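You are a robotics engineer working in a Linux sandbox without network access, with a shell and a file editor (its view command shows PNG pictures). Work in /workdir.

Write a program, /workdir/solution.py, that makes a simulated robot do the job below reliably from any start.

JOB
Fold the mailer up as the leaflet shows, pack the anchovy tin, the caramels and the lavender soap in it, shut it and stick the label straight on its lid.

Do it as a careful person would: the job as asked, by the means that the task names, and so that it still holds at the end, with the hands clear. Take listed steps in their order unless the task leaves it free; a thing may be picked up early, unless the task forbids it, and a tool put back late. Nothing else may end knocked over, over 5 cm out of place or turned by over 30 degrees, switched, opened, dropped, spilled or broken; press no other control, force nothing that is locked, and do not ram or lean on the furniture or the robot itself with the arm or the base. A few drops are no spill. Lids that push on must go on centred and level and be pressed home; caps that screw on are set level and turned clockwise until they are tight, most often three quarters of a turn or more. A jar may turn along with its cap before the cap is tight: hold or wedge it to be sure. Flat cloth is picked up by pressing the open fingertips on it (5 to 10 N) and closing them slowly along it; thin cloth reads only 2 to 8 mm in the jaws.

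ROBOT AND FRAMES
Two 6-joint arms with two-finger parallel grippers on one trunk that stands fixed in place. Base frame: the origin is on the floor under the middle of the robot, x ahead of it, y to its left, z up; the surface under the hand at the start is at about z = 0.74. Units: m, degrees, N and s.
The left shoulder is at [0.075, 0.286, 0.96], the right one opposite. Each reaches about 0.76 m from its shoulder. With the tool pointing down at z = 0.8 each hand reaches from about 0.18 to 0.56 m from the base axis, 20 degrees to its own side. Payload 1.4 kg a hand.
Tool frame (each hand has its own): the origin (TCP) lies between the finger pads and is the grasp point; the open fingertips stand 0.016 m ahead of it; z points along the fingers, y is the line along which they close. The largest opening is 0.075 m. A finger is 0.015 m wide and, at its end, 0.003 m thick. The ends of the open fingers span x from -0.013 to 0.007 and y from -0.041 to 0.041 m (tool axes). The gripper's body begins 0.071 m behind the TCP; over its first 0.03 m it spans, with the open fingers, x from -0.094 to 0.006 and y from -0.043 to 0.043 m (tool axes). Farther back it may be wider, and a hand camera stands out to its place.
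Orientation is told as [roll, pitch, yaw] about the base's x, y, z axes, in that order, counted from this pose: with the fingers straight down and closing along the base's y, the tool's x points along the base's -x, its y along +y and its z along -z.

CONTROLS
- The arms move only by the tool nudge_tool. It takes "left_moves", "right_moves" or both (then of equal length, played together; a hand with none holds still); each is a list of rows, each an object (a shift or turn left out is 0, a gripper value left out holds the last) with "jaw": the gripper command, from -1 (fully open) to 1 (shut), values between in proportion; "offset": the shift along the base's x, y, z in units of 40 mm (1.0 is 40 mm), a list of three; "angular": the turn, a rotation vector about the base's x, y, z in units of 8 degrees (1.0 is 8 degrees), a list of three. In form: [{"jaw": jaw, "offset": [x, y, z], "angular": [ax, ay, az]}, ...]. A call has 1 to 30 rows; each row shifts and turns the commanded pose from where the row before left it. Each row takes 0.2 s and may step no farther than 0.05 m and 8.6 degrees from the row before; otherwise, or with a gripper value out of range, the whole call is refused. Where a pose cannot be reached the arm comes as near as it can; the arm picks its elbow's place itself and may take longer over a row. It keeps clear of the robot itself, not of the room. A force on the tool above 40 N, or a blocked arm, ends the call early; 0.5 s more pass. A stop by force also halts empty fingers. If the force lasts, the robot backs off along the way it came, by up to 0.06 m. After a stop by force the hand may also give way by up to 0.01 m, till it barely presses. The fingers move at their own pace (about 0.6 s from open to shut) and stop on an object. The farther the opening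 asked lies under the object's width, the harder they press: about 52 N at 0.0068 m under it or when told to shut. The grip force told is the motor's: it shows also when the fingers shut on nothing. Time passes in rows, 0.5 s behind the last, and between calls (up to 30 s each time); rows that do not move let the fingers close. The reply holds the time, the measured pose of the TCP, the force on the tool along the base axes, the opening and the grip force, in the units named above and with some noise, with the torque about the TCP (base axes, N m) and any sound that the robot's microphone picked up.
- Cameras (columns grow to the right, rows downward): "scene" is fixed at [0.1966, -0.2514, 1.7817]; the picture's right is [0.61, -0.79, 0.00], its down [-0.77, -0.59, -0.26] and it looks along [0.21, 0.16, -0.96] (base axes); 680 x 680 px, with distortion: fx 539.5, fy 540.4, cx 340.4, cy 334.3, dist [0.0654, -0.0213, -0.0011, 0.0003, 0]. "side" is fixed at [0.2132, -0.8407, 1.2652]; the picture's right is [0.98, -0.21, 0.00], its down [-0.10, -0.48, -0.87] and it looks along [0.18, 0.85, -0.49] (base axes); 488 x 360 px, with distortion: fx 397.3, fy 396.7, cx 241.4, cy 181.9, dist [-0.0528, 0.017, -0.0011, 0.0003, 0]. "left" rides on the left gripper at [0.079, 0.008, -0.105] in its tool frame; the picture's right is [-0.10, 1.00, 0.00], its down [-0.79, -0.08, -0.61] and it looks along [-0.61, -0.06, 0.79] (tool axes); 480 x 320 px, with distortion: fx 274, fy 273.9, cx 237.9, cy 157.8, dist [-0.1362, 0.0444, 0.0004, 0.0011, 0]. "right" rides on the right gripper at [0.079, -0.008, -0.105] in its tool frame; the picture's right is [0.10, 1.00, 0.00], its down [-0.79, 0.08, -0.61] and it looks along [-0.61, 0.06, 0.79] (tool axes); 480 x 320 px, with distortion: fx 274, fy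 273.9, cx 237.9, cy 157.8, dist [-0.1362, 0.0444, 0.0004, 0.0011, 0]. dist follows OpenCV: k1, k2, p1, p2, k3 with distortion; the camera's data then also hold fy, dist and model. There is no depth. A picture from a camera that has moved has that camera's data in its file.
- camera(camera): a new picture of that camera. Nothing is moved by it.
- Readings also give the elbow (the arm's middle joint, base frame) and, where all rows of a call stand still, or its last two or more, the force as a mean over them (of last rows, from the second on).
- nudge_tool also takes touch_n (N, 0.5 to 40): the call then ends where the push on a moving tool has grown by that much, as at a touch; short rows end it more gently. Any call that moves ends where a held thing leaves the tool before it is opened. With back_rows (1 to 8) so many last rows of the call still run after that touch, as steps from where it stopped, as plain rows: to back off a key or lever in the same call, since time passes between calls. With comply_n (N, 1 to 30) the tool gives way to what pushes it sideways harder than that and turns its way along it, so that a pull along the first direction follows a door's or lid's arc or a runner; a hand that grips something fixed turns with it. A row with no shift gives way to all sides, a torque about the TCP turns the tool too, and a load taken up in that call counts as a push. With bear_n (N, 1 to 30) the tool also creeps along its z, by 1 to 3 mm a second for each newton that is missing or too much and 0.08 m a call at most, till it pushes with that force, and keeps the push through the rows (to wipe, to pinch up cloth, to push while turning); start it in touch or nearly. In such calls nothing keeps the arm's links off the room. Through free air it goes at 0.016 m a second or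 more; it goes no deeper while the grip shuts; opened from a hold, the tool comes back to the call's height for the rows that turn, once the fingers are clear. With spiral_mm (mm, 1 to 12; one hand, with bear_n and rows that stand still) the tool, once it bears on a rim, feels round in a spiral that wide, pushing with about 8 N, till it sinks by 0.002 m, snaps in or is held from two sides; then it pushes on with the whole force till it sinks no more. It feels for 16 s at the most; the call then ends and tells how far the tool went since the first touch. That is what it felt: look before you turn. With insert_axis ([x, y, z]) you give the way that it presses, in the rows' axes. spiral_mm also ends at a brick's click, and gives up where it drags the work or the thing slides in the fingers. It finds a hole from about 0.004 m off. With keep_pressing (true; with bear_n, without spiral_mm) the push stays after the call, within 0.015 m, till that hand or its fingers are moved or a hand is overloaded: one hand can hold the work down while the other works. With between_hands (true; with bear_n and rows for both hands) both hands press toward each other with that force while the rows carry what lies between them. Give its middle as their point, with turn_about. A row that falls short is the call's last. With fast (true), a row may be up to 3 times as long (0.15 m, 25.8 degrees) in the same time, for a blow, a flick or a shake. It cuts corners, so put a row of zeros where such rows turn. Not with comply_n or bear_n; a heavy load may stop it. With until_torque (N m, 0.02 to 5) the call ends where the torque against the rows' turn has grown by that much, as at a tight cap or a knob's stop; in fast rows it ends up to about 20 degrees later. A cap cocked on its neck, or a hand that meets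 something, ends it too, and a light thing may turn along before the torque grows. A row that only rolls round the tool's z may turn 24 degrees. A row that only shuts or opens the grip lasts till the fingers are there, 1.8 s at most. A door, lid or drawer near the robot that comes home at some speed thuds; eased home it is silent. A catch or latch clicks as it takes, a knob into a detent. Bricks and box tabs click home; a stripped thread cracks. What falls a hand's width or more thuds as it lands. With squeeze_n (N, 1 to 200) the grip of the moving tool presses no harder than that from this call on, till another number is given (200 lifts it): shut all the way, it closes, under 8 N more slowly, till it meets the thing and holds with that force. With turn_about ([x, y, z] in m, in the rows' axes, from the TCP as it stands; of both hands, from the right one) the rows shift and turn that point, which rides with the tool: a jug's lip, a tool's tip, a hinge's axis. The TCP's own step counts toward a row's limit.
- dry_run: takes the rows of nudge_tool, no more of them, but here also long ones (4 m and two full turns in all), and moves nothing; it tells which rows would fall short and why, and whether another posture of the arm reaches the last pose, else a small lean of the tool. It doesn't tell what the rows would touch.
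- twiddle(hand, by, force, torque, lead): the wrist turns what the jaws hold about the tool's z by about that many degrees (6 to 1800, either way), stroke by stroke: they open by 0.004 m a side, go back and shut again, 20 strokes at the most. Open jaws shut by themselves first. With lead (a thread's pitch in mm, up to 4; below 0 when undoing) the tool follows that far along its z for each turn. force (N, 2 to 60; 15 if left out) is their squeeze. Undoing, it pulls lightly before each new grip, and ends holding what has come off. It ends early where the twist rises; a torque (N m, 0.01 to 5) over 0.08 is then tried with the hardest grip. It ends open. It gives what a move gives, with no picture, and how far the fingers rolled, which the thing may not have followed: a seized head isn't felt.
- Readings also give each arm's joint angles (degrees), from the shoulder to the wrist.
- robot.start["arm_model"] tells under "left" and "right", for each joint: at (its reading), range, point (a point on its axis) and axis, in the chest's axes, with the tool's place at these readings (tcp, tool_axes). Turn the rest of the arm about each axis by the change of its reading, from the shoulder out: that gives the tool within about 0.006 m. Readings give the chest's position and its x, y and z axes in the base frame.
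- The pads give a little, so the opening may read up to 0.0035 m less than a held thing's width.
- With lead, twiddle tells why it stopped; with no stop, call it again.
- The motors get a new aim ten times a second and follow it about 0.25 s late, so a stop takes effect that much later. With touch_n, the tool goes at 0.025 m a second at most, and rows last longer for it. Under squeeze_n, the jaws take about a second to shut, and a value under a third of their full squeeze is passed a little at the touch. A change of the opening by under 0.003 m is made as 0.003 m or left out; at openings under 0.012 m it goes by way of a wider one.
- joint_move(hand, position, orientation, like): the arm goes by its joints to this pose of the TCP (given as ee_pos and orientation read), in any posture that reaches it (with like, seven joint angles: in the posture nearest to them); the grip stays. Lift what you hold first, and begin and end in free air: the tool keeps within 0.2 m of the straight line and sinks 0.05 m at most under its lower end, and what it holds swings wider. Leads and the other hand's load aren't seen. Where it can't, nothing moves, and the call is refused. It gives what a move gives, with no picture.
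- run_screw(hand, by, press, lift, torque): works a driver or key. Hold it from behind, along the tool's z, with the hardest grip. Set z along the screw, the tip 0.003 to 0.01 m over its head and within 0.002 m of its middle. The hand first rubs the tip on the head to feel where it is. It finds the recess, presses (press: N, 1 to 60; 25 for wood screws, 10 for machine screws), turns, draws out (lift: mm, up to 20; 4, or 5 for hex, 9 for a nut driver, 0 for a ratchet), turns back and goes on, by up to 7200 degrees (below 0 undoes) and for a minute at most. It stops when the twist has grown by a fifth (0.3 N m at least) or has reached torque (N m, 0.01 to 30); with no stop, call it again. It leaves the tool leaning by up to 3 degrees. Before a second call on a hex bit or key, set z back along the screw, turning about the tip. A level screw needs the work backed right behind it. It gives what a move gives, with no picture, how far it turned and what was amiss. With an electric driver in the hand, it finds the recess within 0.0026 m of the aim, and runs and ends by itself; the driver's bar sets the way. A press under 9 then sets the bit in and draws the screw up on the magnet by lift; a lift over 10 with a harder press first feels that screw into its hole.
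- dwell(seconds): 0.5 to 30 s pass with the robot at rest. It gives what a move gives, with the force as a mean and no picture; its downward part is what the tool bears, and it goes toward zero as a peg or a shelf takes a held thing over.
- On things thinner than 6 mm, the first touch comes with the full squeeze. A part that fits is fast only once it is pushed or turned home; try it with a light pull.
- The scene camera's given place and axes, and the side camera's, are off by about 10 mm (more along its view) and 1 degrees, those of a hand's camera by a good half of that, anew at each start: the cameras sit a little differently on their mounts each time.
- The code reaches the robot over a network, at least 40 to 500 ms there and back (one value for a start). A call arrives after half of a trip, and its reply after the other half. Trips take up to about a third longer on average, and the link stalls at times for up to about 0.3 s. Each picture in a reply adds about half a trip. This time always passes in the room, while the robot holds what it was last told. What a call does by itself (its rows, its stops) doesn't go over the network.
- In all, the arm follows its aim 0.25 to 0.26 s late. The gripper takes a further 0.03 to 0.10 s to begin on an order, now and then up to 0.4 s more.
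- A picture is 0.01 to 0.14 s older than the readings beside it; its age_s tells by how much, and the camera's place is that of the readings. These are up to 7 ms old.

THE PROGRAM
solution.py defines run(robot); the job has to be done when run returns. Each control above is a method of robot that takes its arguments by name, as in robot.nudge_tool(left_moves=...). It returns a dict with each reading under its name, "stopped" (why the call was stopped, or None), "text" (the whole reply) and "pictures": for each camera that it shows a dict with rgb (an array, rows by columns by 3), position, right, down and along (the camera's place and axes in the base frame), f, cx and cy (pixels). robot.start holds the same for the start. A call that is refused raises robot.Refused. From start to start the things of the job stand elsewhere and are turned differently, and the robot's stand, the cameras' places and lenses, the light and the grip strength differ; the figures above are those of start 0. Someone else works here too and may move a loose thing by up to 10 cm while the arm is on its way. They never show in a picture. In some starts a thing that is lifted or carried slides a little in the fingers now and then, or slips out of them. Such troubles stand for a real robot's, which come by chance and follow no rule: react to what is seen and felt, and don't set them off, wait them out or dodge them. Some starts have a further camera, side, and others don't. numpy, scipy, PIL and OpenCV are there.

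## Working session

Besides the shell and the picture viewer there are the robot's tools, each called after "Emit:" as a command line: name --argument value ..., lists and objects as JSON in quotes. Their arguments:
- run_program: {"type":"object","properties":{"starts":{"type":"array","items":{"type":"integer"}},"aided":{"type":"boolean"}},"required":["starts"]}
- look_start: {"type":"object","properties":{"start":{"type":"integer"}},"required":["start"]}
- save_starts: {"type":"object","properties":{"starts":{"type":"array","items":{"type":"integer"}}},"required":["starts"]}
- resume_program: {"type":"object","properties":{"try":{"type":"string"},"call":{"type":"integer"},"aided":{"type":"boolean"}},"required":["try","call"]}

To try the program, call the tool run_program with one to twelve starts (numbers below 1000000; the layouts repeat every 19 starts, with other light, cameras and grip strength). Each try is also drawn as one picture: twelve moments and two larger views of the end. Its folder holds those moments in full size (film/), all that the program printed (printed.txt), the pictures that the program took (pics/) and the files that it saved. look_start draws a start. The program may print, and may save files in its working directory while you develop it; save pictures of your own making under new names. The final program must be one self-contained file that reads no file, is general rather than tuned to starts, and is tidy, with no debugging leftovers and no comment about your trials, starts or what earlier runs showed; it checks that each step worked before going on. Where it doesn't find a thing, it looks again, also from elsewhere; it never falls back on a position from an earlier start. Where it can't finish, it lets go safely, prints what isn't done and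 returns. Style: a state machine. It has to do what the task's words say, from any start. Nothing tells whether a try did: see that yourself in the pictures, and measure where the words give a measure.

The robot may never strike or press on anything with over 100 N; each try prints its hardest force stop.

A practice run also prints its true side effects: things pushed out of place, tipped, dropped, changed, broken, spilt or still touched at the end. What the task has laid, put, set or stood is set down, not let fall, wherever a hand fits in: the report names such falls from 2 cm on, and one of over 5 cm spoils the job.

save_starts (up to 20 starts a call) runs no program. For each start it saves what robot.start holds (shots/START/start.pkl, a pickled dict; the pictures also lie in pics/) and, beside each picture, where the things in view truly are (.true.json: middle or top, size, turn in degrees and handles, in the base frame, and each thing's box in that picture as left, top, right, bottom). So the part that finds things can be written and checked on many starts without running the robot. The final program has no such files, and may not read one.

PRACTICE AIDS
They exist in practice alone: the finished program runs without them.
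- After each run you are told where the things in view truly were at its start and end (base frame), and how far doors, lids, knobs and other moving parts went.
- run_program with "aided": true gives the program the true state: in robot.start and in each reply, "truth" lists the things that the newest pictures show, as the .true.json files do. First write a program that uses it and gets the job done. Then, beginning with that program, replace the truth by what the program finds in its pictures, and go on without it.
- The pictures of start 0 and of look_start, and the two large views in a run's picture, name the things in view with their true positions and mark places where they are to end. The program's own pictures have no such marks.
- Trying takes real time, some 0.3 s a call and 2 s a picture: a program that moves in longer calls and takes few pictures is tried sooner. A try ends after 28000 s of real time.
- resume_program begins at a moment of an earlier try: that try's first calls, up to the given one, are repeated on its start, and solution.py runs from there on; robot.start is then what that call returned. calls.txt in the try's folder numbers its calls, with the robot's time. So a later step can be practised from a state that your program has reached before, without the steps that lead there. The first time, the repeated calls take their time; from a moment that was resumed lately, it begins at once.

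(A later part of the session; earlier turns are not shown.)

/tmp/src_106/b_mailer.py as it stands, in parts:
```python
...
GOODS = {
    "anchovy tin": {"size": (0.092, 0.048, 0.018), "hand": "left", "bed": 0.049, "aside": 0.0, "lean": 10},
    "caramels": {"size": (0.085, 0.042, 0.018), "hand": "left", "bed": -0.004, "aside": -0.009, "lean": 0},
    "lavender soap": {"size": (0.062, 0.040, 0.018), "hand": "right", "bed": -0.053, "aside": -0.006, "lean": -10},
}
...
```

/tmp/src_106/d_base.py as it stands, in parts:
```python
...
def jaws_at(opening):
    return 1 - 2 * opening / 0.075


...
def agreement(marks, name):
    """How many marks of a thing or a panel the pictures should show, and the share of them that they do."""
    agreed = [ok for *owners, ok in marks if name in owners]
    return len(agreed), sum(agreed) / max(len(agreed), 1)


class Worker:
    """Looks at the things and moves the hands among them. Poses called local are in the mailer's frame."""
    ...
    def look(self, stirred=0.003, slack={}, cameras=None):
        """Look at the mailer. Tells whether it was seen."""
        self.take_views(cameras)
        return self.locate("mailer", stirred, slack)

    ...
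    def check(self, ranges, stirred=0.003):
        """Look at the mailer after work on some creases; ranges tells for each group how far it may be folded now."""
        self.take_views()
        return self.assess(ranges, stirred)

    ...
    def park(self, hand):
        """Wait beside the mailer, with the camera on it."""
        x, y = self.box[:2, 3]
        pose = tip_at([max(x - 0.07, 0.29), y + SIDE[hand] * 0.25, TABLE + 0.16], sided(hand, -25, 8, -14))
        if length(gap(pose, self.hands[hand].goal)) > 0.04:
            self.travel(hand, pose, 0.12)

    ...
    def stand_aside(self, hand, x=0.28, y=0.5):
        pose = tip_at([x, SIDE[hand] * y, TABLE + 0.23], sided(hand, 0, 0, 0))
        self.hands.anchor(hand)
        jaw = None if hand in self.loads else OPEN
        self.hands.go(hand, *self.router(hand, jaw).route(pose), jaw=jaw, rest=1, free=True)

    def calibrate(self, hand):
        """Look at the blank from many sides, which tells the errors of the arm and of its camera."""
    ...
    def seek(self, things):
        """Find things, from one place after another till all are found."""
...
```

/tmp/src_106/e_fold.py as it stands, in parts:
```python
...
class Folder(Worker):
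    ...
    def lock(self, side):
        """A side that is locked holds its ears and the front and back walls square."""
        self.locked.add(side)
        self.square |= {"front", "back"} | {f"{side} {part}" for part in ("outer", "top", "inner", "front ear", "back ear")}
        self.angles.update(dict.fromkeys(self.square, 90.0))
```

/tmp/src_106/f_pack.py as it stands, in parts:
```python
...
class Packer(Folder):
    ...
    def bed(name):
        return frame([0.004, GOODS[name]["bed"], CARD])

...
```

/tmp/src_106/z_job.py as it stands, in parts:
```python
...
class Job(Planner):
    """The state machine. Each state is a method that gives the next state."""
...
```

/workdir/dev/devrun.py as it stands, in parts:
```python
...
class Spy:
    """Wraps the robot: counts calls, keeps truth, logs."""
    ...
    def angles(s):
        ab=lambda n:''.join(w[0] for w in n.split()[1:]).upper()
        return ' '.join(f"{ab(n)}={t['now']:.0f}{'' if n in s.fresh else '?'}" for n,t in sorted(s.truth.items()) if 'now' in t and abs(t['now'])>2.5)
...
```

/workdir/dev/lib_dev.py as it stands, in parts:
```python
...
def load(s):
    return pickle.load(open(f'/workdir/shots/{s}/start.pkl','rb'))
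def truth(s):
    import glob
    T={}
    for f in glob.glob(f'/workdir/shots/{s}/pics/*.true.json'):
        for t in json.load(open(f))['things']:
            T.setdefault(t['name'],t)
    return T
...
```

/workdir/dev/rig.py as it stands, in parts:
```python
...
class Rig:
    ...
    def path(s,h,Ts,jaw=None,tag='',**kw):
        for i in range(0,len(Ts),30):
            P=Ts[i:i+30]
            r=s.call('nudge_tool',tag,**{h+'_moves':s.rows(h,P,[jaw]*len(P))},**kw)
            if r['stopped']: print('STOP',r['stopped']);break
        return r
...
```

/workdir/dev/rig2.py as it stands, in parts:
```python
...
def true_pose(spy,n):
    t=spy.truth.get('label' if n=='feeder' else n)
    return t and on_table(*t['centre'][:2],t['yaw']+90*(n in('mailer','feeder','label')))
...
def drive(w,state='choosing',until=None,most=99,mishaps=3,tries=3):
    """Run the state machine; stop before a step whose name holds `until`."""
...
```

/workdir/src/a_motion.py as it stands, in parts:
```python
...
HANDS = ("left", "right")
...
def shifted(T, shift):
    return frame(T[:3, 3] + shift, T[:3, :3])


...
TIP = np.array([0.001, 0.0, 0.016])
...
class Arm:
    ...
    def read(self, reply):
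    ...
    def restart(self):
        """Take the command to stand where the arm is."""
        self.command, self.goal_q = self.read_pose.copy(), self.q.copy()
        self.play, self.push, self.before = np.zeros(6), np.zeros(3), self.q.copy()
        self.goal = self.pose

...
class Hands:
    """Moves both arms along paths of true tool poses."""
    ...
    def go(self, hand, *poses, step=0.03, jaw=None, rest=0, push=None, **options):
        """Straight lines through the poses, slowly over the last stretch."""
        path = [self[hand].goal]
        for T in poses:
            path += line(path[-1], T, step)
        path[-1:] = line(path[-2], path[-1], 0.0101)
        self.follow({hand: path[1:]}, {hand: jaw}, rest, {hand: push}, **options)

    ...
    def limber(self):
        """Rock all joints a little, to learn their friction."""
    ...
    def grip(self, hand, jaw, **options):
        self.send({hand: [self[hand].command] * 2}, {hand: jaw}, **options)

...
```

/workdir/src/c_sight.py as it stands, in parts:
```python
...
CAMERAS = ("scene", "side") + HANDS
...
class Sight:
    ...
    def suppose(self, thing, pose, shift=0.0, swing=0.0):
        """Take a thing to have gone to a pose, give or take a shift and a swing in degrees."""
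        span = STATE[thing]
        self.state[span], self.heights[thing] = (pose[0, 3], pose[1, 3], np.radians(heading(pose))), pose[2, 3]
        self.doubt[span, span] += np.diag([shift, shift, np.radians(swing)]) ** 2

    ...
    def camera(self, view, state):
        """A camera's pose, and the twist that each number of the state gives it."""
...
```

```bash
cd /workdir; sed -n '/^PANELS/,/^GOODS/p' src/b_mailer.py | head -60; grep -n "def folded" -A16 src/b_mailer.py; cat dev/devrun.py | head -70; cat dev/lid.py | head -40
```

```text
PANELS = cut_blank()


def folded(angles):
    """For each panel, the pose that takes points of the flat blank to their folded place."""
    poses = {None: np.eye(4)}
    for name, (parent, point, out, _) in PANELS.items():
        R = turn(np.array([out[1], -out[0], 0]) * np.radians(angles.get(name, 0.0)))
        poses[name] = poses[parent] @ frame(point - R @ point, R)
    return poses


def hinges(panel):
    """The creases between a panel and the floor."""
    return [] if panel == "floor" else [panel] + hinges(PANELS[panel][0])


def rectangle(length, width):
    return np.array([(1, 1), (-1, 1), (-1, -1), (1, -1)]) * [length / 2, width / 2]


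CREASES = [name for name in PANELS if name != "floor"]
# Each good is lowered a little aside of its bed, clear of the one before, and leans away from the nearest side wall.
GOODS = {
45:def folded(angles):
46-    """For each panel, the pose that takes points of the flat blank to their folded place."""
47-    poses = {None: np.eye(4)}
48-    for name, (parent, point, out, _) in PANELS.items():
49-        R = turn(np.array([out[1], -out[0], 0]) * np.radians(angles.get(name, 0.0)))
50-        poses[name] = poses[parent] @ frame(point - R @ point, R)
51-    return poses
52-
53-
54-def hinges(panel):
55-    """The creases between a panel and the floor."""
56-    return [] if panel == "floor" else [panel] + hinges(PANELS[panel][0])
57-
58-
59-def rectangle(length, width):
60-    return np.array([(1, 1), (-1, 1), (-1, -1), (1, -1)]) * [length / 2, width / 2]
61-
"""Development harness: loads src/*.py into one namespace, logs calls, snapshots for resuming."""
import glob, pickle, sys, types, os, numpy as np
def load_src():
    if 'sol' in sys.modules: return sys.modules['sol']
    m=types.ModuleType('sol');sys.modules['sol']=m
    for f in sorted(glob.glob('/workdir/src/*.py')):
        exec(compile(open(f).read(),f,'exec'),m.__dict__)
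    return m
S=load_src()
np.set_printoptions(precision=1,suppress=True,linewidth=200)
class Spy:
    """Wraps the robot: counts calls, keeps truth, logs."""
    def __init__(s,robot,n=0):
        s._r=robot;s.start=robot.start;s.Refused=robot.Refused;s.n=n;s.log=open('log.pkl','wb');s.truth={t['name']:t for t in robot.start.get('truth',[])};s.fresh=set(s.truth);s.hook=None
    def __getattr__(s,name):
        def f(**kw):
            r=getattr(s._r,name)(**kw);s.n+=1
            for t in r.get('truth',[]): s.truth[t['name']]=t
            s.fresh={t['name'] for t in r.get('truth',[])}
            for t in r.get('truth',[]):
                w=t['name'].split()
                if w[-1]=='ear' and f'mailer {w[2]} wall' not in s.fresh and f'mailer {w[2]} wall' in s.truth and abs(t['axis'][2])>0.3:
                    a=np.array(t['axis'])*np.sign(t['axis'][2]);n=f'mailer {w[2]} wall';y=np.radians(s.truth['mailer']['yaw']+90)
                    s.truth[n]={**s.truth[n],'now':np.degrees(np.arctan2(a[2],(a[0]*np.cos(y)+a[1]*np.sin(y))*(1 if w[2]=='back' else -1)))};s.fresh.add(n)
            pickle.dump(dict(n=s.n,name=name,kw=kw,r={k:v for k,v in r.items() if k!='pictures'}),s.log);s.log.flush()
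            if r.get('stopped'): print(f'   [{s.n}] STOPPED',r['stopped'])
            for l in r['text'].split('\n'):
                if l.split(':')[0] in ('sound','heard','sounds','note') or 'short' in l: print(f'   [{s.n}] >>',l[:200])
            return r
        return f
    def angles(s):
        ab=lambda n:''.join(w[0] for w in n.split()[1:]).upper()
        return ' '.join(f"{ab(n)}={t['now']:.0f}{'' if n in s.fresh else '?'}" for n,t in sorted(s.truth.items()) if 'now' in t and abs(t['now'])>2.5)
    def box(s):
        m=s.truth.get('mailer');return m and '%.0f %.0f %.0f y%.0f t%.0f'%(*np.array(m['centre'])*1e3,m['yaw']+90,m['tilt'])
def snap(obj,hands):
    spy=hands.robot;hands.robot=None
    pickle.dump(obj,open(f'ctx_{spy.n}.pkl','wb'));hands.robot=spy
    print(f'--- snapshot at call {spy.n}')
def restore(run,n):
    return pickle.load(open(glob.glob(f'/workdir/runs/{run}')[0]+f'/ctx_{n}.pkl','rb'))
def show(hs,h,msg='',B=None):
    a=hs[h];B=np.eye(4) if B is None else B
    tip=S.place(S.inverse(B),a.tip)*1e3;m=a.miss()
    print(f"[{hs.robot.n}] {msg} {h[0]} tip {tip} miss {B[:3,:3].T@m[:3]*1e3} felt {B[:3,:3].T@a.felt()} | {hs.robot.angles()} | {hs.robot.box()}")
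def TOP():
    c=S.Folder
    while c.__subclasses__(): c=c.__subclasses__()[0]
    return c

def stream(path):
    out=[];f=open(path,'rb')
    while True:
        try: out.append(pickle.load(f))
        except EOFError: break
    return out[0] if len(out)==1 and isinstance(out[0],list) else out
import sys; sys.path.insert(0,'/workdir/dev')
from lg import *
for run in sys.argv[1:]:
    L=LOG(run);T={};last='';print('##',run)
    for l in L:
        for t in l['r'].get('truth',[]): T[t['name']]=t
        A={AB[NAMES[n]]:t['now'] for n,t in T.items() if n in NAMES}
        if A.get('L',0)>60 and l['name']!='camera':
            s=' '.join('%s=%.0f'%(k,A[k]) for k in('L','T','LW','RW'))
            if s!=last: print(l['n'],s,'F',np.round(l['r']['right_ft_force']),end=' | ');last=s
    print()
```

```bash
cd /workdir; sed -n '/^class Arm/,/^class Hands/p' src/a_motion.py; grep -n "def lock" -A10 src/e_fold.py; grep -n "def let_go" -A10 src/*.py; grep -n "def __init__" -A6 src/e_fold.py src/f_pack.py src/h_plan.py; grep -n "def bed" -A6 src/f_pack.py; sed -n '/^def cut_blank/,/^PANELS/p' src/b_mailer.py
```

```text
class Arm:
    """Kinematics of one arm, its calibration, and the state of its command."""

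    contact = TIP
    adrift = False
    leash = 0.078  # a tool that ends a call much farther than this from its command, unless it pushes hard, counts as blocked

    def __init__(self, name, start):
        model, chest = start["arm_model"][name], np.array(start["chest position"])
        self.name = name
        self.zero = np.radians(model["at"])[JOINTS]
        self.limits = np.radians(model["range"])[JOINTS]
        self.points = np.array(model["point"])[JOINTS] + chest
        self.axes = np.array([unit(model["axis"][j]) for j in JOINTS])
        self.lines = np.stack([np.c_[self.points, np.ones(6)], np.c_[self.axes, np.zeros(6)]], -1)
        self.twists = np.zeros((6, 4, 4))
        self.twists[:, :3, :3] = np.cross(self.axes[:, None], -np.eye(3))
        self.twists[:, :3, 3] = np.cross(self.points, self.axes)
        self.tool = frame(model["tcp"] + chest, Rotation.from_matrix(np.transpose(model["tool_axes"])).as_matrix())
        self.middle = np.radians([30, 35, 85, 55, 90, 0])
        self.errors = np.zeros(len(ERROR_SIZES))
        self.lead = np.c_[-SAG, FRICTION]
        self.doubt = np.tile(np.eye(2) * np.radians(0.4) ** 2, (6, 1, 1))
        self.read(start)
        self.restart()

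    def chain(self, q):
        """The tool's pose, and a point and the direction of each joint's axis; q may be a stack."""
        angles = (q - self.zero)[..., None, None]
        turns = np.eye(4) + np.sin(angles) * self.twists + (1 - np.cos(angles)) * (self.twists @ self.twists)
        for j in range(1, 6):
            turns[..., j, :, :] = turns[..., j - 1, :, :] @ turns[..., j, :, :]
        lines = turns @ self.lines
        return turns[..., 5, :, :] @ self.tool, lines[..., :3, 0], lines[..., :3, 1]

    def posture(self, T):
        """The joints, elbow up, for a stack of poses; beyond its reach the elbow comes out below zero."""
        T = inverse(self.foot(self.errors)) @ T
        s, z = SIDE[self.name], T[..., :3, 2]
        wrist = T[..., :3, :] @ WRIST - [0.06, s * 0.3, 0.96]
        swing = np.arctan2(wrist[..., 1], wrist[..., 0])
        ahead = np.stack([np.cos(swing), np.sin(swing), 0 * swing], -1)
        across = np.stack([-np.sin(swing), np.cos(swing), 0 * swing], -1)
        pitch = np.arctan2(-z[..., 2], (z * ahead).sum(-1))
        out = (wrist * ahead).sum(-1) - 0.02 - 0.074 * np.cos(pitch)
        up = wrist[..., 2] + 0.074 * np.sin(pitch)
        upper, fore, kink = 0.264, np.hypot(0.245, 0.06), np.arctan2(0.06, 0.245)
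        cosine = (out ** 2 + up ** 2 - upper ** 2 - fore ** 2) / (2 * upper * fore)
        bend = np.arccos(np.clip(cosine, -1, 1))
        shoulder = np.arctan2(out, up) - np.arctan2(fore * np.sin(bend), upper + fore * np.cos(bend))
        elbow = bend + kink - 3 * np.maximum(cosine - 1, 0)
        top = ahead * np.sin(pitch)[..., None] + np.cos(pitch)[..., None] * [0, 0, 1.0]
        roll = np.arctan2((T[..., :3, 1] * top).sum(-1), -(T[..., :3, 0] * top).sum(-1))
        sway = np.arcsin(np.clip((z * across).sum(-1), -1, 1))
        return np.stack([-s * swing, shoulder, elbow, pitch - shoulder - elbow + np.pi / 2, np.pi / 2 + s * sway, -s * roll], -1)

    def jacobian(self, q):
        T, points, axes = self.chain(q)
        r = T[:3, 3] - points
        return T, np.vstack([(axes[:, [1, 2, 0]] * r[:, [2, 0, 1]] - axes[:, [2, 0, 1]] * r[:, [1, 2, 0]]).T, axes.T])

    def weight(self, q):
        """Rough torque of the arm's weight about each joint."""
        T, points, axes = self.chain(q)
        centres = np.vstack([points[0], (points[1:5] + points[2:6]) / 2, place(T, [-0.035, 0, -0.11])])
        masses = 9.81 * np.array([0, 1.4, 1.0, 0.45, 0.4, 0.7])
        moments = np.cumsum((centres * masses[:, None])[::-1], 0)[::-1] - points * np.cumsum(masses[::-1])[::-1, None]
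        return axes[:, 1] * moments[:, 0] - axes[:, 0] * moments[:, 1]

    def joint_errors(self, errors, q, weight, play):
        return errors[:6] + errors[6:12] * (q - self.middle) + errors[12:18] * weight + errors[18:24] * play

    @staticmethod
    def foot(errors):
        return frame(errors[24:27], turn(errors[27:30]))

    def true_pose(self, errors, q, weight, play):
        return self.foot(errors) @ self.chain(q + self.joint_errors(errors, q, weight, play))[0]

    def recalibrate(self, errors):
        """Take new errors; the arm stays where it is."""
        self.errors = errors
        self.goal = self.true_pose(errors, self.goal_q, self.weight(self.goal_q), 0)

    def solve(self, T):
        """Joint readings at which the tool truly has the pose T."""
        q, T = self.posture(T), inverse(self.foot(self.errors)) @ T
        if self.room(q) > -10:
            now, J = self.jacobian(q)
            q = q + np.linalg.solve(J.T @ J + 1e-6 * np.eye(6), J.T @ gap(T, now))
        return q - self.joint_errors(self.errors, q - self.errors[:6], self.weight(q), 0)

    def room(self, q):
        """Degrees left to the nearest joint limit, or to the stretched elbow."""
        return np.degrees(np.minimum(np.minimum(q - self.limits[:, 0], self.limits[:, 1] - q).min(-1), q[..., 2] - np.radians(20)))

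    def slack(self, q):
        """Room (m) to the end of the reach and to the joints' limits, where a degree counts as 3 mm."""
        return np.minimum((self.room(q - self.errors[:6]) - 2.5) * 0.003, 0.516 * (1 - np.cos((q[..., 2] - 0.24) / 2)) - 0.008)

    def read(self, reply):
        R = Rotation.from_euler("xyz", reply[self.name + "_orientation"], degrees=True).as_matrix() @ DOWN
        self.read_pose = frame(reply[self.name + "_ee_pos"], R)
        q = np.radians(reply[self.name + "_joint angles"])[JOINTS]
        T, J = self.jacobian(q)
        trust = np.array([10, 10, 10, 1, 1, 1.0])
        J = J * trust[:, None]
        self.q = q + np.linalg.solve(J.T @ J + np.eye(6), J.T @ (gap(self.read_pose, T) * trust))
        self.opening = reply[self.name + "_opening"]
        self.force = np.array(reply[self.name + "_ft_force"])

    @property
    def pose(self):
        return self.true_pose(self.errors, self.q, self.weight(self.q), self.play)

    @property
    def tip(self):
        return place(self.pose, TIP)

    def restart(self):
        """Take the command to stand where the arm is."""
        self.command, self.goal_q = self.read_pose.copy(), self.q.copy()
        self.play, self.push, self.before = np.zeros(6), np.zeros(3), self.q.copy()
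        self.goal = self.pose

    def wanted(self):
        return self.goal_q - self.errors[18:24] * self.play

    def order(self, last=True):
        """The command that leads the joints by their friction, their sag and the push that is asked.

        The last of a call leads less where it has to; friction then keeps the push up.
        """
        q, push = self.wanted(), length(self.push)
        lead = self.lead[:, 0] + self.play * self.lead[:, 1] - WRIST_SAG * self.weight(q)
        give = self.levers(q).T @ self.push / STIFFNESS
        shares, (T, J) = np.linspace(0, 1, 41), self.jacobian(q)
        trails = (lead + np.outer(shares, give)) @ J[:3].T
        allowed = length(trails) < 0.048 + 0.0037 * push
        if last:
            allowed &= length(trails + (T - self.goal)[:3, 3]) < self.leash + 0.004 * max(0.0, push - 8)
        give *= shares[allowed].max(initial=0.0)
        return self.chain(np.clip(q + lead + give, self.limits[:, 0] + 0.04, self.limits[:, 1] - 0.04))[0]

    def levers(self, q):
        T, points, axes = self.chain(q)
        return np.cross(axes, place(T, self.contact) - points).T

    def plan(self, path, push=None):
        """The commands for a path of true poses; push is one force to ramp to, or one for each pose."""
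        push = np.zeros(3) if push is None else np.asarray(push, float)
        pushes = push if push.ndim == 2 else np.linspace(self.push, push, len(path) + 1)[1:]
        joints, commands = [self.solve(T) for T in path], []
        if self.room(np.array(joints)).min() < min(1.5, self.room(self.goal_q) - 0.5):
            raise Trouble(f"the {self.name} hand can't reach {np.round(path[-1][:3, 3], 3)}")
        for T, q, self.push in zip(path, joints, pushes):
            self.play = np.clip(self.play + (q - self.goal_q) / np.radians(0.15), -1, 1)
            self.goal, self.goal_q = T, q
            commands.append(self.order(last=False))
        return commands if np.allclose(commands[-1], self.order()) else commands + commands[-1:] + [self.order()]

    def learn(self):
        """After a move in free air: refine by how much each joint has to be led."""
        miss, went = self.wanted() - self.q, self.q - self.before
        drift = np.radians(0.04 + 0.15 * min(1.0, np.abs(went).max() / 0.3)) ** 2
        for j in range(6):
            self.doubt[j] += np.eye(2) * drift
            sliding = went[j] * self.play[j] > np.radians(0.15)
            if abs(self.play[j]) > 0.9 and (sliding or miss[j] * self.play[j] > 0) and abs(miss[j]) < 0.05:
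                row = np.array([1.0, self.play[j]])
                gain = self.doubt[j] @ row / (row @ self.doubt[j] @ row + np.radians(0.13) ** 2)
                self.lead[j] = np.clip(self.lead[j] + gain * miss[j], [-0.017, 0.0], [0.017, 0.044])
                self.doubt[j] -= np.outer(gain, row @ self.doubt[j])

    def correct(self):
        """The command that takes up what the joints still lack."""
        miss = self.wanted() - self.q
        self.play = np.where(np.abs(miss) > np.radians([0.1, 0.15, 0.15, 0.25, 0.25, 0.4]), np.sign(miss), self.play)
        return self.order()

    def miss(self):
        return gap(self.goal, self.pose)


class Hands:
415:    def lock_side(self, hand, squeeze):
416-        """Tilt the hand that pinches a side till its palm presses on the top, and the tabs click into their slots.
417-
418-        A firm pinch brings the tabs over the slots, a light one keeps them there, and the open jaws let them slide home.
419-        """
420-        s, arm, helper = SIDE[hand], self.hands[hand], OTHER[hand]
421-        inward, hold = -s * LEFT, self.hands[helper].push
422-
423-        def over(z, roll):
424-            return tip_at([-0.028, s * 0.094, z], rx(s * roll) @ aim(0, 48, 0), PALM)
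425-
--
455:    def lock(self, side):
456-        """A side that is locked holds its ears and the front and back walls square."""
457-        self.locked.add(side)
458-        self.square |= {"front", "back"} | {f"{side} {part}" for part in ("outer", "top", "inner", "front ear", "back ear")}
459-        self.angles.update(dict.fromkeys(self.square, 90.0))
src/e_fold.py:65:    def let_go(self, hand, height=0.1):
src/e_fold.py-66-        """Ease the push, lift the fingers off, and draw them back along their length if their tips were pressing."""
src/e_fold.py-67-        arm = self.hands[hand]
src/e_fold.py-68-        self.press(hand, -2 * UP, 4)
src/e_fold.py-69-        if arm.contact is FLANK:
src/e_fold.py-70-            self.hands.go(hand, shifted(arm.goal, 0.03 * UP), step=0.008)
src/e_fold.py-71-            arm.contact = TIP
src/e_fold.py-72-            return
src/e_fold.py-73-        here, arm.contact = arm.pose, TIP
src/e_fold.py-74-        back = -here[:3, 2] / max(0.5, -here[2, 2])
src/e_fold.py-75-        self.hands.go(hand, shifted(here, 0.012 * UP), step=0.006)
src/e_fold.py:24:    def __init__(self, hands):
src/e_fold.py-25-        super().__init__(hands)
src/e_fold.py-26-        self.locked, self.folds, self.holder = set(), {}, None
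src/e_fold.py-27-
src/e_fold.py-28-    def hold(self, hand, x, y, R, force=20.0, height=0.1, raised=0.0):
src/e_fold.py-29-        """Press the mailer down with the shut fingers, at a spot that may be raised by so much till then."""
src/e_fold.py-30-        self.approach(hand, tip_at([x, y, 0.015 + raised], R), height, SHUT)
--
src/f_pack.py:17:    def __init__(self, hands):
src/f_pack.py-18-        super().__init__(hands)
src/f_pack.py-19-        self.carried, self.origin, self.stowed, self.huddled = None, None, {}, False
src/f_pack.py-20-
src/f_pack.py-21-    def find_good(self, name, stirred=0.002):
src/f_pack.py-22-        self.take_views()
src/f_pack.py-23-        if not self.locate(name, stirred):
--
src/h_plan.py:32:    def __init__(self, worker):
src/h_plan.py-33-        self.worker, self.arms = worker, {h: Puppet() for h in HANDS}
src/h_plan.py-34-        self.stops, self.pairs, self.card, self.aside = {}, [], np.zeros((0, 3)), []
src/h_plan.py-35-
src/h_plan.py-36-    def call(self, *_, **__):
src/h_plan.py-37-        pass
src/h_plan.py-38-
--
src/h_plan.py:62:    def __init__(self, worker):
src/h_plan.py-63-        self.hands, self.sight = Rehearsal(self), SimpleNamespace(root=worker.sight.root)
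src/h_plan.py-64-        self.angles, self.square, self.locked = dict(worker.angles), set(worker.square), set(worker.locked)
src/h_plan.py-65-        self.folds, self.loads, self.peeling = {}, {}, worker.peeling
src/h_plan.py-66-
src/h_plan.py-67-    def check(self, *_):
src/h_plan.py-68-        pass
152:    def bed(name):
153-        return frame([0.004, GOODS[name]["bed"], CARD])
154-
155-    def inside(self, name):
156-        return name in self.sight.heights and (abs(place(inverse(self.box) @ self.sight.pose(name), rim(name))[:, :2]) < [0.064, 0.096]).all()
157-
158-    def pack(self, name):
def cut_blank():
    """Each panel as (parent, point on its crease, direction away from the crease, outline on the flat blank)."""
    notch = [(-120.8 + 11 * np.cos(a), 11 * np.sin(a)) for a in np.radians([22, 56, 90])]
    tuck = [(236.8, 81.5), (274, 81.5), (286, 77), (292.8, 62)]
    ear = [(61, 95), (61, 148), (103.5, 148), (117.8, 122.5), (119, 95)]
    wing = [(124, 87.5), (128, 100), (136.8, 112), (173.5, 140), (210.5, 140), (229.5, 87.5)]
    panels = {
        "floor": (None, (0, 0), (1, 0), mirrored([(-59, 98.3), (59, 98.3)])),
        "front": ("floor", (-59, 0), (-1, 0), mirrored(notch + [(-120.8, 95), (-59, 95)])),
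        "back": ("floor", (59, 0), (1, 0), mirrored([(59, 95), (122.2, 95)])),
        "lid": ("back", (122.2, 0), (1, 0), mirrored([(122.2, 87.5), (236.8, 87.5)])),
        "tuck": ("lid", (236.8, 0), (1, 0), mirrored(tuck)),
    }
    for hand, s in SIDE.items():
        sided = {
            "front ear": ("front", 95, [(-x, y) for x, y in ear]),
            "back ear": ("back", 95, ear),
            "wing": ("lid", 87.5, wing),
            "outer": ("floor", 98.3, [(-59.8, 98.3), (-59.8, 161.3), (59.8, 161.3), (59.8, 98.3)]),
            "top": (hand + " outer", 161.3, [(-56, 161.3), (-56, 168.2), (56, 168.2), (56, 161.3)]),
            "inner": (hand + " top", 168.2, [(-56, 168.2), (-53, 227), (53, 227), (56, 168.2)]),
        }
        for name, (parent, crease, outline) in sided.items():
            panels[f"{hand} {name}"] = (parent, (0, s * crease), (0, s), [(x, s * y) for x, y in outline])
    return {name: (parent, np.r_[np.array(point) / 1000, CARD / 2], np.r_[out, 0.0], np.array(outline) / 1000)
            for name, (parent, point, out, outline) in panels.items()}


PANELS = cut_blank()
```

Emit:
save_starts --starts '[315]'

```text
shots/315: start.pkl, pics/000_scene.true.json, pics/000_right.true.json, pics/000_left.true.json, pics/000_side.true.json
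```

```bash
cd /workdir; sed -n 75,80p src/e_fold.py; sed -n 459,462p src/e_fold.py; cat > dev/m315.py <<'E'
"""Rebuilds a worker at call 1073 of 106_start315 (fingers astride the lid)."""
from rig2 import *
CACHE='/workdir/dev/m315.pkl'
def rebuild(robot):
    start=pickle.load(open('/workdir/shots/315/start.pkl','rb'))
    spy=Spy(robot,1073);spy.views={};spy.looks=open('looks.pkl','wb');sys.stdout=open('trace.txt','w',buffering=1)
    spy.start={**start,**{k:v for k,v in robot.start.items() if k!='pictures'}};pickle.dump(('start',spy.start),spy.looks)
    if os.path.exists(CACHE):
        w=pickle.load(open(CACHE,'rb'));w.hands.robot=spy;w.step=None
        for k,v in Job(w.hands).__dict__.items(): w.__dict__.setdefault(k,v)
        w.hands.reply=spy.start
        for a in w.hands.arms.values(): a.read(spy.start);a.restart()
    else:
        w=Job(Hands(spy))
        for h in HANDS: w.lock(h)
        w.angles.update({'left wing':92,'right wing':92,'lid':40,'tuck':58});w.folds={'tuck':105,'left wing':155,'right wing':155}
        w.stowed={n:w.bed(n) for n in GOODS};w.huddled=w.surveyed=True
    hs=w.hands
    hs.grip('right',jaws_at(0.07),squeeze_n=200)
    hs.go('right',shifted(hs['right'].goal,[0,-0.03,0.11]),step=0.012)
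    if not os.path.exists(CACHE):
        spy.camera(camera='scene');w.sight.suppose('mailer',true_pose(spy,'mailer'),0.015,1.5)
        for h in HANDS: w.stand_aside(h)
        hs.limber();spy.camera(camera='side');print(spy.angles())
        w.angles.update(lid=spy.truth['mailer lid']['now'],tuck=spy.truth['mailer tuck flap']['now'])
        w.look(0.01)
        for h in HANDS: w.calibrate(h);w.stand_aside(h)
        w.seek(['mailer','feeder','leaflet'])
        v=w.views;w.views=[];hs.robot=None;pickle.dump(w,open(CACHE,'wb'));hs.robot=spy;w.views=v
    for h in HANDS: w.park(h)
    w.check({('lid',):(0,96),('tuck',):(0,100)})
    return w,spy
E
cat > solution.py <<'E'
import sys; sys.path.insert(0,'/workdir/dev')
from m315 import *
def run(robot):
    w,spy=rebuild(robot)
    t0=Worker.trace
    def tr(self,text,hand=None,tip=TIP):
        t0(self,text,hand,tip)
        if text.startswith('forked'):
            if any(text.startswith('forked [%d,'%k) for k in (45,56,69)):
                A=dict(self.angles);self.check({('lid',):(30,80),('tuck',):(70,132)},0.001);print('   EST %.1f %.1f'%(self.angles['lid'],self.angles['tuck']),[(c,agreement([m for m in self.marks if m[0]==c],'tuck')) for c in CAMERAS]);self.angles.update(A)
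            else: spy.camera(camera='side')
            print('   TRUE',spy.truth['mailer lid']['now'],spy.truth['mailer tuck flap']['now'])
    Worker.trace=tr
    try: drive(w,'choosing',most=1)
    finally: sys.stdout=sys.__stdout__
E
rm -f dev/m315.pkl
```

```text
        self.hands.go(hand, shifted(here, 0.012 * UP), step=0.006)
        self.hands.go(hand, shifted(here, 0.012 * UP + (height - 0.012) * back))

    def reach_edge(self, hand, edge, inward, R, force):
        """Set an open finger on the table beside a flat panel and push its pad against the cut edge.

        self.angles.update(dict.fromkeys(self.square, 90.0))
```

Emit:
resume_program --try "106_start315" --call 1073 --aided true

```text
start 315: the program ran to its end; ended at 1793 s after 81 calls; force stops 0; side effects: none; picture: runs/109_start315/film.png
truly, at the start (base frame, m): mailer middle [0.373, 0.103, 0.741], turned -38.0 degrees; anchovy tin middle [0.471, 0.585, 0.749], turned -140.0 degrees; mailer inside top [0.376, 0.106, 0.743], turned -38.0 degrees; caramels middle [0.285, 0.364, 0.749], turned 105.0 degrees; lavender soap middle [0.427, -0.344, 0.749], turned -38.0 degrees; label middle [0.627, -0.211, 0.815], turned -119.0 degrees; mailer left back ear middle [0.332, 0.248, 0.741], turned to 0.0 degrees (shut 90.0, open 0.0); mailer left outer wall middle [0.27, 0.183, 0.741], turned to -0.0 degrees (shut 90.0, open 0.0); mailer left wall top middle [0.243, 0.204, 0.741], turned to 0.0 degrees (shut 90.0, open 0.0); mailer left inner wall middle [0.216, 0.225, 0.741], turned to 0.0 degrees (shut 90.0, open 0.0); mailer left lid wing middle [0.396, 0.313, 0.741], turned to 0.0 degrees (shut 90.0, open 0.0); mailer back wall middle [0.429, 0.175, 0.741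], turned to -0.0 degrees (shut 90.0, open 0.0); mailer left front ear middle [0.223, 0.107, 0.741], turned to -0.0 degrees (shut 90.0, open 0.0); mailer lid middle [0.483, 0.245, 0.741], turned to -0.0 degrees (shut 90.0, open 0.0); mailer front wall middle [0.318, 0.032, 0.741], turned to 0.0 degrees (shut 90.0, open 0.0); mailer tuck flap middle [0.535, 0.313, 0.741], turned to -0.0 degrees (shut 90.0, open 0.0)
truly, at the end (base frame, m): mailer middle [0.396, 0.009, 0.741], turned -103.0 degrees; anchovy tin middle [0.404, 0.059, 0.752], turned 166.0 degrees; mailer inside top [0.4, 0.008, 0.743], turned -103.0 degrees; caramels middle [0.4, 0.005, 0.752], turned -15.0 degrees; lavender soap middle [0.388, -0.045, 0.752], turned -14.0 degrees; label middle [0.627, -0.211, 0.815], turned -119.0 degrees; mailer right lid wing middle [0.382, -0.077, 0.839], turned to 91.3 degrees (shut 90.0, open 0.0); mailer right wall top middle [0.375, -0.084, 0.804], turned to 92.9 degrees (shut 90.0, open 0.0); mailer left lid wing middle [0.42, 0.091, 0.839], turned to 91.9 degrees (shut 90.0, open 0.0); mailer left wall top middle [0.417, 0.101, 0.804], turned to 93.3 degrees (shut 90.0, open 0.0); mailer right outer wall middle [0.374, -0.088, 0.773], turned to 89.6 degrees (shut 90.0, open 0.0); mailer right inner wall middle [0.376, -0.081, 0.773], turned to 86.5 degrees (shut 90.0, open 0.0); mailer left outer wall middle [0.418, 0.105, 0.773], turned to 89.6 degrees (shut 90.0, open 0.0); mailer left inner wall middle [0.416, 0.098, 0.773], turned to 86.1 degrees (shut 90.0, open 0.0); mailer tuck flap middle [0.361, 0.016, 0.895], turned to 61.7 degrees (shut 90.0, open 0.0); mailer lid middle [0.42, 0.003, 0.852], turned to 33.6 degrees (shut 90.0, open 0.0)
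truly, parts that move: mailer left back ear turns from 90 (shut) to 0 (open) degrees: 0 at the start, 0 to 0 on the way, 0 at the end; mailer left outer wall turns from 90 (shut) to 0 (open) degrees: -0 at the start, -0 to 89.6 on the way, 89.6 at the end; mailer left wall top turns from 90 (shut) to 0 (open) degrees: 0 at the start, 0 to 93.3 on the way, 93.3 at the end; mailer left inner wall turns from 90 (shut) to 0 (open) degrees: 0 at the start, 0 to 86.1 on the way, 86.1 at the end; mailer left lid wing turns from 90 (shut) to 0 (open) degrees: 0 at the start, 0 to 91.9 on the way, 91.9 at the end; mailer back wall turns from 90 (shut) to 0 (open) degrees: -0 at the start, -0 to 91.2 on the way, 91.2 at the end; mailer left front ear turns from 90 (shut) to 0 (open) degrees: -0 at the start, -0 to -0 on the way, -0 at the end; mailer lid turns from 90 (shut) to 0 (open) degrees: -0 at the start, -0 to 63.6 on the way, 33.6 at the end
```

```bash
cd /workdir; grep -v -E "locate|room|scan" runs/108_start315/trace.txt | cut -c1-200 | tail -70; ls dev/m315.pkl
```

```text
dev/m315.pklgrep: runs/108_start315/trace.txt: No such file or directory
```

```bash
cd /workdir; grep -v -E "locate|room" runs/109_start315/trace.txt | cut -c1-200 | tail -70
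```

```text
BW=91? FW=90? LLW=92? LOW=90? LWT=93? L=34? RIW=86? RLW=91? ROW=90? RWT=93? TF=62?
  [1089] SEE mailer  401 11 y-12.1 err 5 2 0.9 F=90 B=90 L=34 T=61 LFE=90 LBE=90 LW=92 LO=90 LT=90 LI=90 RFE=90 RBE=90 RW=92 RO=90 RT=90 RI=90 0.2s
  [1092] SEE mailer  402 15 y-12.1 err 6 6 0.9 0.1s
  [1094] SEE mailer  405 14 y-12.0 err 9 5 1.0 0.1s
  [1096] SEE mailer  405 12 y-12.1 err 9 3 0.9 0.1s
  [1098] SEE mailer  405 12 y-12.0 err 9 3 1.0 0.1s
  [1100] SEE mailer  404 12 y-12.0 err 8 3 1.0 0.1s
  [1102] SEE mailer  404 12 y-12.0 err 8 3 1.0 0.1s
  [1104] SEE mailer  404 12 y-12.0 err 8 3 1.0 0.1s
  [1109] search mailer 0.35
  [1109] SEE mailer UNSEEN 405 11 y-12.0 err 9 2 1.0 0.4s
  [1111] SEE mailer  402 8 y-12.4 err 6 -1 0.6 0.1s
  [1113] SEE mailer  402 8 y-12.4 err 6 -1 0.6 0.1s
  [1115] SEE mailer  403 9 y-12.3 err 7 -0 0.7 0.1s
  [1117] SEE mailer  403 9 y-12.2 err 7 0 0.8 0.1s
  [1119] SEE mailer  403 9 y-12.3 err 7 0 0.7 0.1s
  [1121] SEE mailer  403 9 y-12.3 err 7 0 0.7 0.1s
  [1123] SEE mailer  402 9 y-12.3 err 6 0 0.7 0.1s
  [1133] search leaflet 0.40
  [1133] search leaflet 0.40
  [1133] SEE mailer  403 10 y-12.2 err 7 1 0.8 0.2s
  [1133] search feeder 0.99
  [1133] SEE feeder  634 -208 y-28.2 err 7 3 0.8 0.8s
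  [1141] SEE mailer  403 9 y-12.3 err 7 -0 0.7 0.3s
  [1141] scan lid 34 36 -0
  [1141] scan tuck 61 64 -6
  [1141] SEE mailer  403 8 y-12.3 err 7 -1 0.7 0.3s
   TRUE 33.6 61.7
   TRUE 33.6 61.7
   TRUE 33.6 61.7
   TRUE 33.6 61.7
   TRUE 33.6 61.7
While arranging (shut the lid): 'Understudy' object has no attribute 'marks'
Traceback (most recent call last):
  File "/workdir/src/z_job.py", line 151, in advance
    return getattr(self, state)()
           ~~~~~~~~~~~~~~~~~~~~^^
  File "/workdir/src/z_job.py", line 98, in arranging
  File "/workdir/src/h_plan.py", line 279, in arrange
    ways, station, covered = next(self.rehearsals(steps)), self.box, steps
                             ~~~~^^^^^^^^^^^^^^^^^^^^^^^^
  File "/workdir/src/h_plan.py", line 99, in rehearsals
    getattr(worker, step.moves)(*way)
    ~~~~~~~~~~~~~~~~~~~~~~~~~~~^^^^^^
  File "/workdir/src/g_lid.py", line 97, in shut_lid
    self.trace(f"forked {stop[:5]} {self.hands['right'].opening}", "right")
    ~~~~~~~~~~^^^^^^^^^^^^^^^^^^^^^^^^^^^^^^^^^^^^^^^^^^^^^^^^^^^^^^^^^^^^^
  File "solution.py", line 10, in tr
    A=dict(self.angles);self.check({('lid',):(30,80),('tuck',):(70,132)},0.001);print('   EST %.1f %.1f'%(self.angles['lid'],self.angles['tuck']),[(c,agreement([m for m in self.marks if m[0]==c],'tuck
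                                                                                                                                                                            ^^^^^^^^^^
AttributeError: 'Understudy' object has no attribute 'marks'. Did you mean: 'park'?
  [1154] SEE mailer  402 8 y-12.3 err 6 -1 0.7 0.3s
  [1154] scan lid 34 36 2
  [1154] SEE mailer  402 8 y-12.3 err 6 -1 0.7 0.3s
  [1154] SEE feeder  634 -209 y-28.4 err 7 2 0.6 0.1s
--- snapshot at call 1154
END arranging 1154 11s 04:04 BW=91? FW=90? LIW=86 LLW=92 LOW=90 LWT=93 L=34 RFE=90? RIW=86 RLW=91 ROW=90 RWT=93 TF=62 | 396 9 741 y-13 t0
cpu 15s mem 173MB
```

```bash
cd /workdir; sed -n 20,112p src/h_plan.py; cat dev/ed.py
cat > solution.py <<'E'
import sys; sys.path.insert(0,'/workdir/dev')
from m315 import *
def run(robot):
    w,spy=rebuild(robot)
    t0=Worker.trace
    def tr(self,text,hand=None,tip=TIP):
        t0(self,text,hand,tip)
        if text.startswith('forked') and self is w:
            if any(text.startswith('forked [%d,'%k) for k in (45,56,69)):
                A=dict(self.angles);self.check({('lid',):(30,80),('tuck',):(70,132)},0.001);print('   EST %.1f %.1f'%(self.angles['lid'],self.angles['tuck']),[(c,agreement([m for m in self.marks if m[0]==c],'tuck')) for c in CAMERAS]);self.angles.update(A)
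            else: spy.camera(camera='side')
            print('   TRUE',spy.truth['mailer lid']['now'],spy.truth['mailer tuck flap']['now'])
    Worker.trace=tr
    try: drive(w,'choosing',most=1)
    finally: sys.stdout=sys.__stdout__
E
```

```text
class Puppet:
    """An arm in a rehearsal: it is always where it is told to be."""

    goal, contact, opening, force, push = HOME, TIP, 0.0, np.zeros(3), np.zeros(3)
    pose = property(lambda self: self.goal)
    tip = property(lambda self: place(self.goal, TIP))


class Rehearsal(Hands):
    """Stands in for the hands, and notes where they and the card would go."""

    def __init__(self, worker):
        self.worker, self.arms = worker, {h: Puppet() for h in HANDS}
        self.stops, self.pairs, self.card, self.aside = {}, [], np.zeros((0, 3)), []

    def call(self, *_, **__):
        pass

    seat = settle = wait = call

    def grip(self, hand, jaw, **_):
        self[hand].opening = 0.075 * (1 - np.mean(jaw)) / 2

    def follow(self, paths, jaws=None, rest=0, pushes=None, **_):
        for hand, path in paths.items():
            arm, jaw, push = self[hand], (jaws or {}).get(hand), (pushes or {}).get(hand)
            if jaw is not None:
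                self.grip(hand, jaw)
            stops = zip(path, np.broadcast_to(0.0 if push is None else push, (len(path), 3)))
            for arm.goal, push in list(stops)[::-5][::-1]:
                self.stops.setdefault(hand, []).append((arm.goal, place(arm.goal, arm.contact), push, arm.opening))
        if len(self.stops) == 2:
            self.pairs.append([len(self.stops[h]) - 1 for h in HANDS])
        self.card, self.heard = thinned(np.vstack([self.card, place(HOME, self.worker.outline())])), "click"


class Understudy(Closer):
    """Goes through a step without moving or looking, with the mailer at the origin."""

    box, peeling = HOME, []

    def __init__(self, worker):
        self.hands, self.sight = Rehearsal(self), SimpleNamespace(root=worker.sight.root)
        self.angles, self.square, self.locked = dict(worker.angles), set(worker.square), set(worker.locked)
        self.folds, self.loads, self.peeling = {}, {}, worker.peeling

    def check(self, *_):
        pass

    expect = take_views = check

    def approach(self, hand, local, height, jaw=None):
        self.follow({hand: [local]}, {hand: jaw})

    reach = approach

    def pack(self, name):
        for height in (0.0, 0.1):
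            self.approach(GOODS[name]["hand"], self.bed(name) @ shifted(GRASP, height * UP), height, jaws_at(0.05))

    def huddle(self):
        self.pack([*GOODS][-1])

    def stick_label(self, tilt, lean):
        self.hands.aside = self.peeling
        self.lay_label(lean)
        self.dab_label()


class Planner(Closer):
    """Finds a place at which the arms have room for the next steps, and slides the mailer there."""

    def rehearsals(self, steps):
        """For each step in turn, a rehearsal of each of its ways."""
        worker = self
        for step in steps:
            doubles = [Understudy(worker) for _ in step.ways]
            for worker, way in zip(doubles, step.ways):
                getattr(worker, step.moves)(*way)
            yield [double.hands for double in doubles]

    def card_room(self, points):
        """How far the card keeps from the robot and from the things that are to stay where they are."""
        return np.min([off_robot(self.hands["right"], points)] + [slab.distance(points) for slab in self.solids(*GOODS)], 0).min(-1)

    def margins(self, rehearsal, stations):
        """The least room that a rehearsed step has with the mailer at each station."""
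        if len(stations) > 150:
            return np.concatenate([self.margins(rehearsal, part) for part in np.array_split(stations, len(stations) // 100 + 1)])
        shifts, radii, ordered = stations @ inverse(HOME), COARSE[:, 4], {}
        rooms = [self.card_room(place(shifts, rehearsal.card))]
        rooms += [stations[:, :3, 3] @ normal - offset - 0.03 for normal, offset in self.edges]
def sub(p,a,b):
    p='/workdir/src/'+p;s=open(p).read();assert s.count(a)==1,(p,s.count(a),a);open(p,'w').write(s.replace(a,b))
def cut(p,a,b,new):
    """replace from the start of a up to the start of b"""
    p='/workdir/src/'+p;s=open(p).read();assert s.count(a)==1,(p,s.count(a),a);i=s.index(a);j=s.index(b,i+1) if b else len(s);open(p,'w').write(s[:i]+new+s[j:])
```

Emit:
resume_program --try "106_start315" --call 1073 --aided true

```text
start 315: the program ran to its end; ended at 1741 s after 60 calls; force stops 0; side effects: none; picture: runs/110_start315/film.png
truly, at the start (base frame, m): mailer middle [0.373, 0.103, 0.741], turned -38.0 degrees; anchovy tin middle [0.471, 0.585, 0.749], turned -140.0 degrees; mailer inside top [0.376, 0.106, 0.743], turned -38.0 degrees; caramels middle [0.285, 0.364, 0.749], turned 105.0 degrees; lavender soap middle [0.427, -0.344, 0.749], turned -38.0 degrees; label middle [0.627, -0.211, 0.815], turned -119.0 degrees; mailer left back ear middle [0.332, 0.248, 0.741], turned to 0.0 degrees (shut 90.0, open 0.0); mailer left outer wall middle [0.27, 0.183, 0.741], turned to -0.0 degrees (shut 90.0, open 0.0); mailer left wall top middle [0.243, 0.204, 0.741], turned to 0.0 degrees (shut 90.0, open 0.0); mailer left inner wall middle [0.216, 0.225, 0.741], turned to 0.0 degrees (shut 90.0, open 0.0); mailer left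 lid wing middle [0.396, 0.313, 0.741], turned to 0.0 degrees (shut 90.0, open 0.0); mailer back wall middle [0.429, 0.175, 0.741], turned to -0.0 degrees (shut 90.0, open 0.0); mailer left front ear middle [0.223, 0.107, 0.741], turned to -0.0 degrees (shut 90.0, open 0.0); mailer lid middle [0.483, 0.245, 0.741], turned to -0.0 degrees (shut 90.0, open 0.0); mailer front wall middle [0.318, 0.032, 0.741], turned to 0.0 degrees (shut 90.0, open 0.0); mailer tuck flap middle [0.535, 0.313, 0.741], turned to -0.0 degrees (shut 90.0, open 0.0)
truly, at the end (base frame, m): mailer middle [0.463, 0.003, 0.741], turned -109.0 degrees; anchovy tin middle [0.476, 0.054, 0.752], turned 160.0 degrees; caramels middle [0.465, 0.0, 0.752], turned -20.0 degrees; lavender soap middle [0.448, -0.051, 0.752], turned -20.0 degrees; label middle [0.627, -0.211, 0.815], turned -119.0 degrees; mailer right wall top middle [0.433, -0.087, 0.804], turned to 92.9 degrees (shut 90.0, open 0.0); mailer right lid wing middle [0.432, -0.078, 0.818], turned to 91.2 degrees (shut 90.0, open 0.0); mailer right outer wall middle [0.432, -0.091, 0.773], turned to 89.6 degrees (shut 90.0, open 0.0); mailer left lid wing middle [0.487, 0.086, 0.818], turned to 91.8 degrees (shut 90.0, open 0.0); mailer left front ear middle [0.463, 0.103, 0.771], turned to 89.5 degrees (shut 90.0, open 0.0); mailer right inner wall middle [0.434, -0.084, 0.773], turned to 86.5 degrees (shut 90.0, open 0.0); mailer left wall top middle [0.494, 0.093, 0.804], turned to 93.3 degrees (shut 90.0, open 0.0); mailer tuck flap middle [0.402, 0.023, 0.862], turned to 48.9 degrees (shut 90.0, open 0.0); mailer left outer wall middle [0.495, 0.096, 0.773], turned to 89.6 degrees (shut 90.0, open 0.0); mailer left inner wall middle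 [0.492, 0.089, 0.773], turned to 86.1 degrees (shut 90.0, open 0.0); mailer front wall middle [0.408, 0.021, 0.773], turned to 90.8 degrees (shut 90.0, open 0.0)
truly, parts that move: mailer left back ear turns from 90 (shut) to 0 (open) degrees: 0 at the start, 0 to 0 on the way, 0 at the end; mailer left outer wall turns from 90 (shut) to 0 (open) degrees: -0 at the start, -0 to 89.6 on the way, 89.6 at the end; mailer left wall top turns from 90 (shut) to 0 (open) degrees: 0 at the start, 0 to 93.3 on the way, 93.3 at the end; mailer left inner wall turns from 90 (shut) to 0 (open) degrees: 0 at the start, 0 to 86.1 on the way, 86.1 at the end; mailer left lid wing turns from 90 (shut) to 0 (open) degrees: 0 at the start, 0 to 91.9 on the way, 91.8 at the end; mailer back wall turns from 90 (shut) to 0 (open) degrees: -0 at the start, -0 to 91.2 on the way, 91.2 at the end; mailer left front ear turns from 90 (shut) to 0 (open) degrees: -0 at the start, -0 to 89.5 on the way, 89.5 at the end; mailer lid turns from 90 (shut) to 0 (open) degrees: -0 at the start, -0 to 86.9 on the way, 54.4 at the end
```

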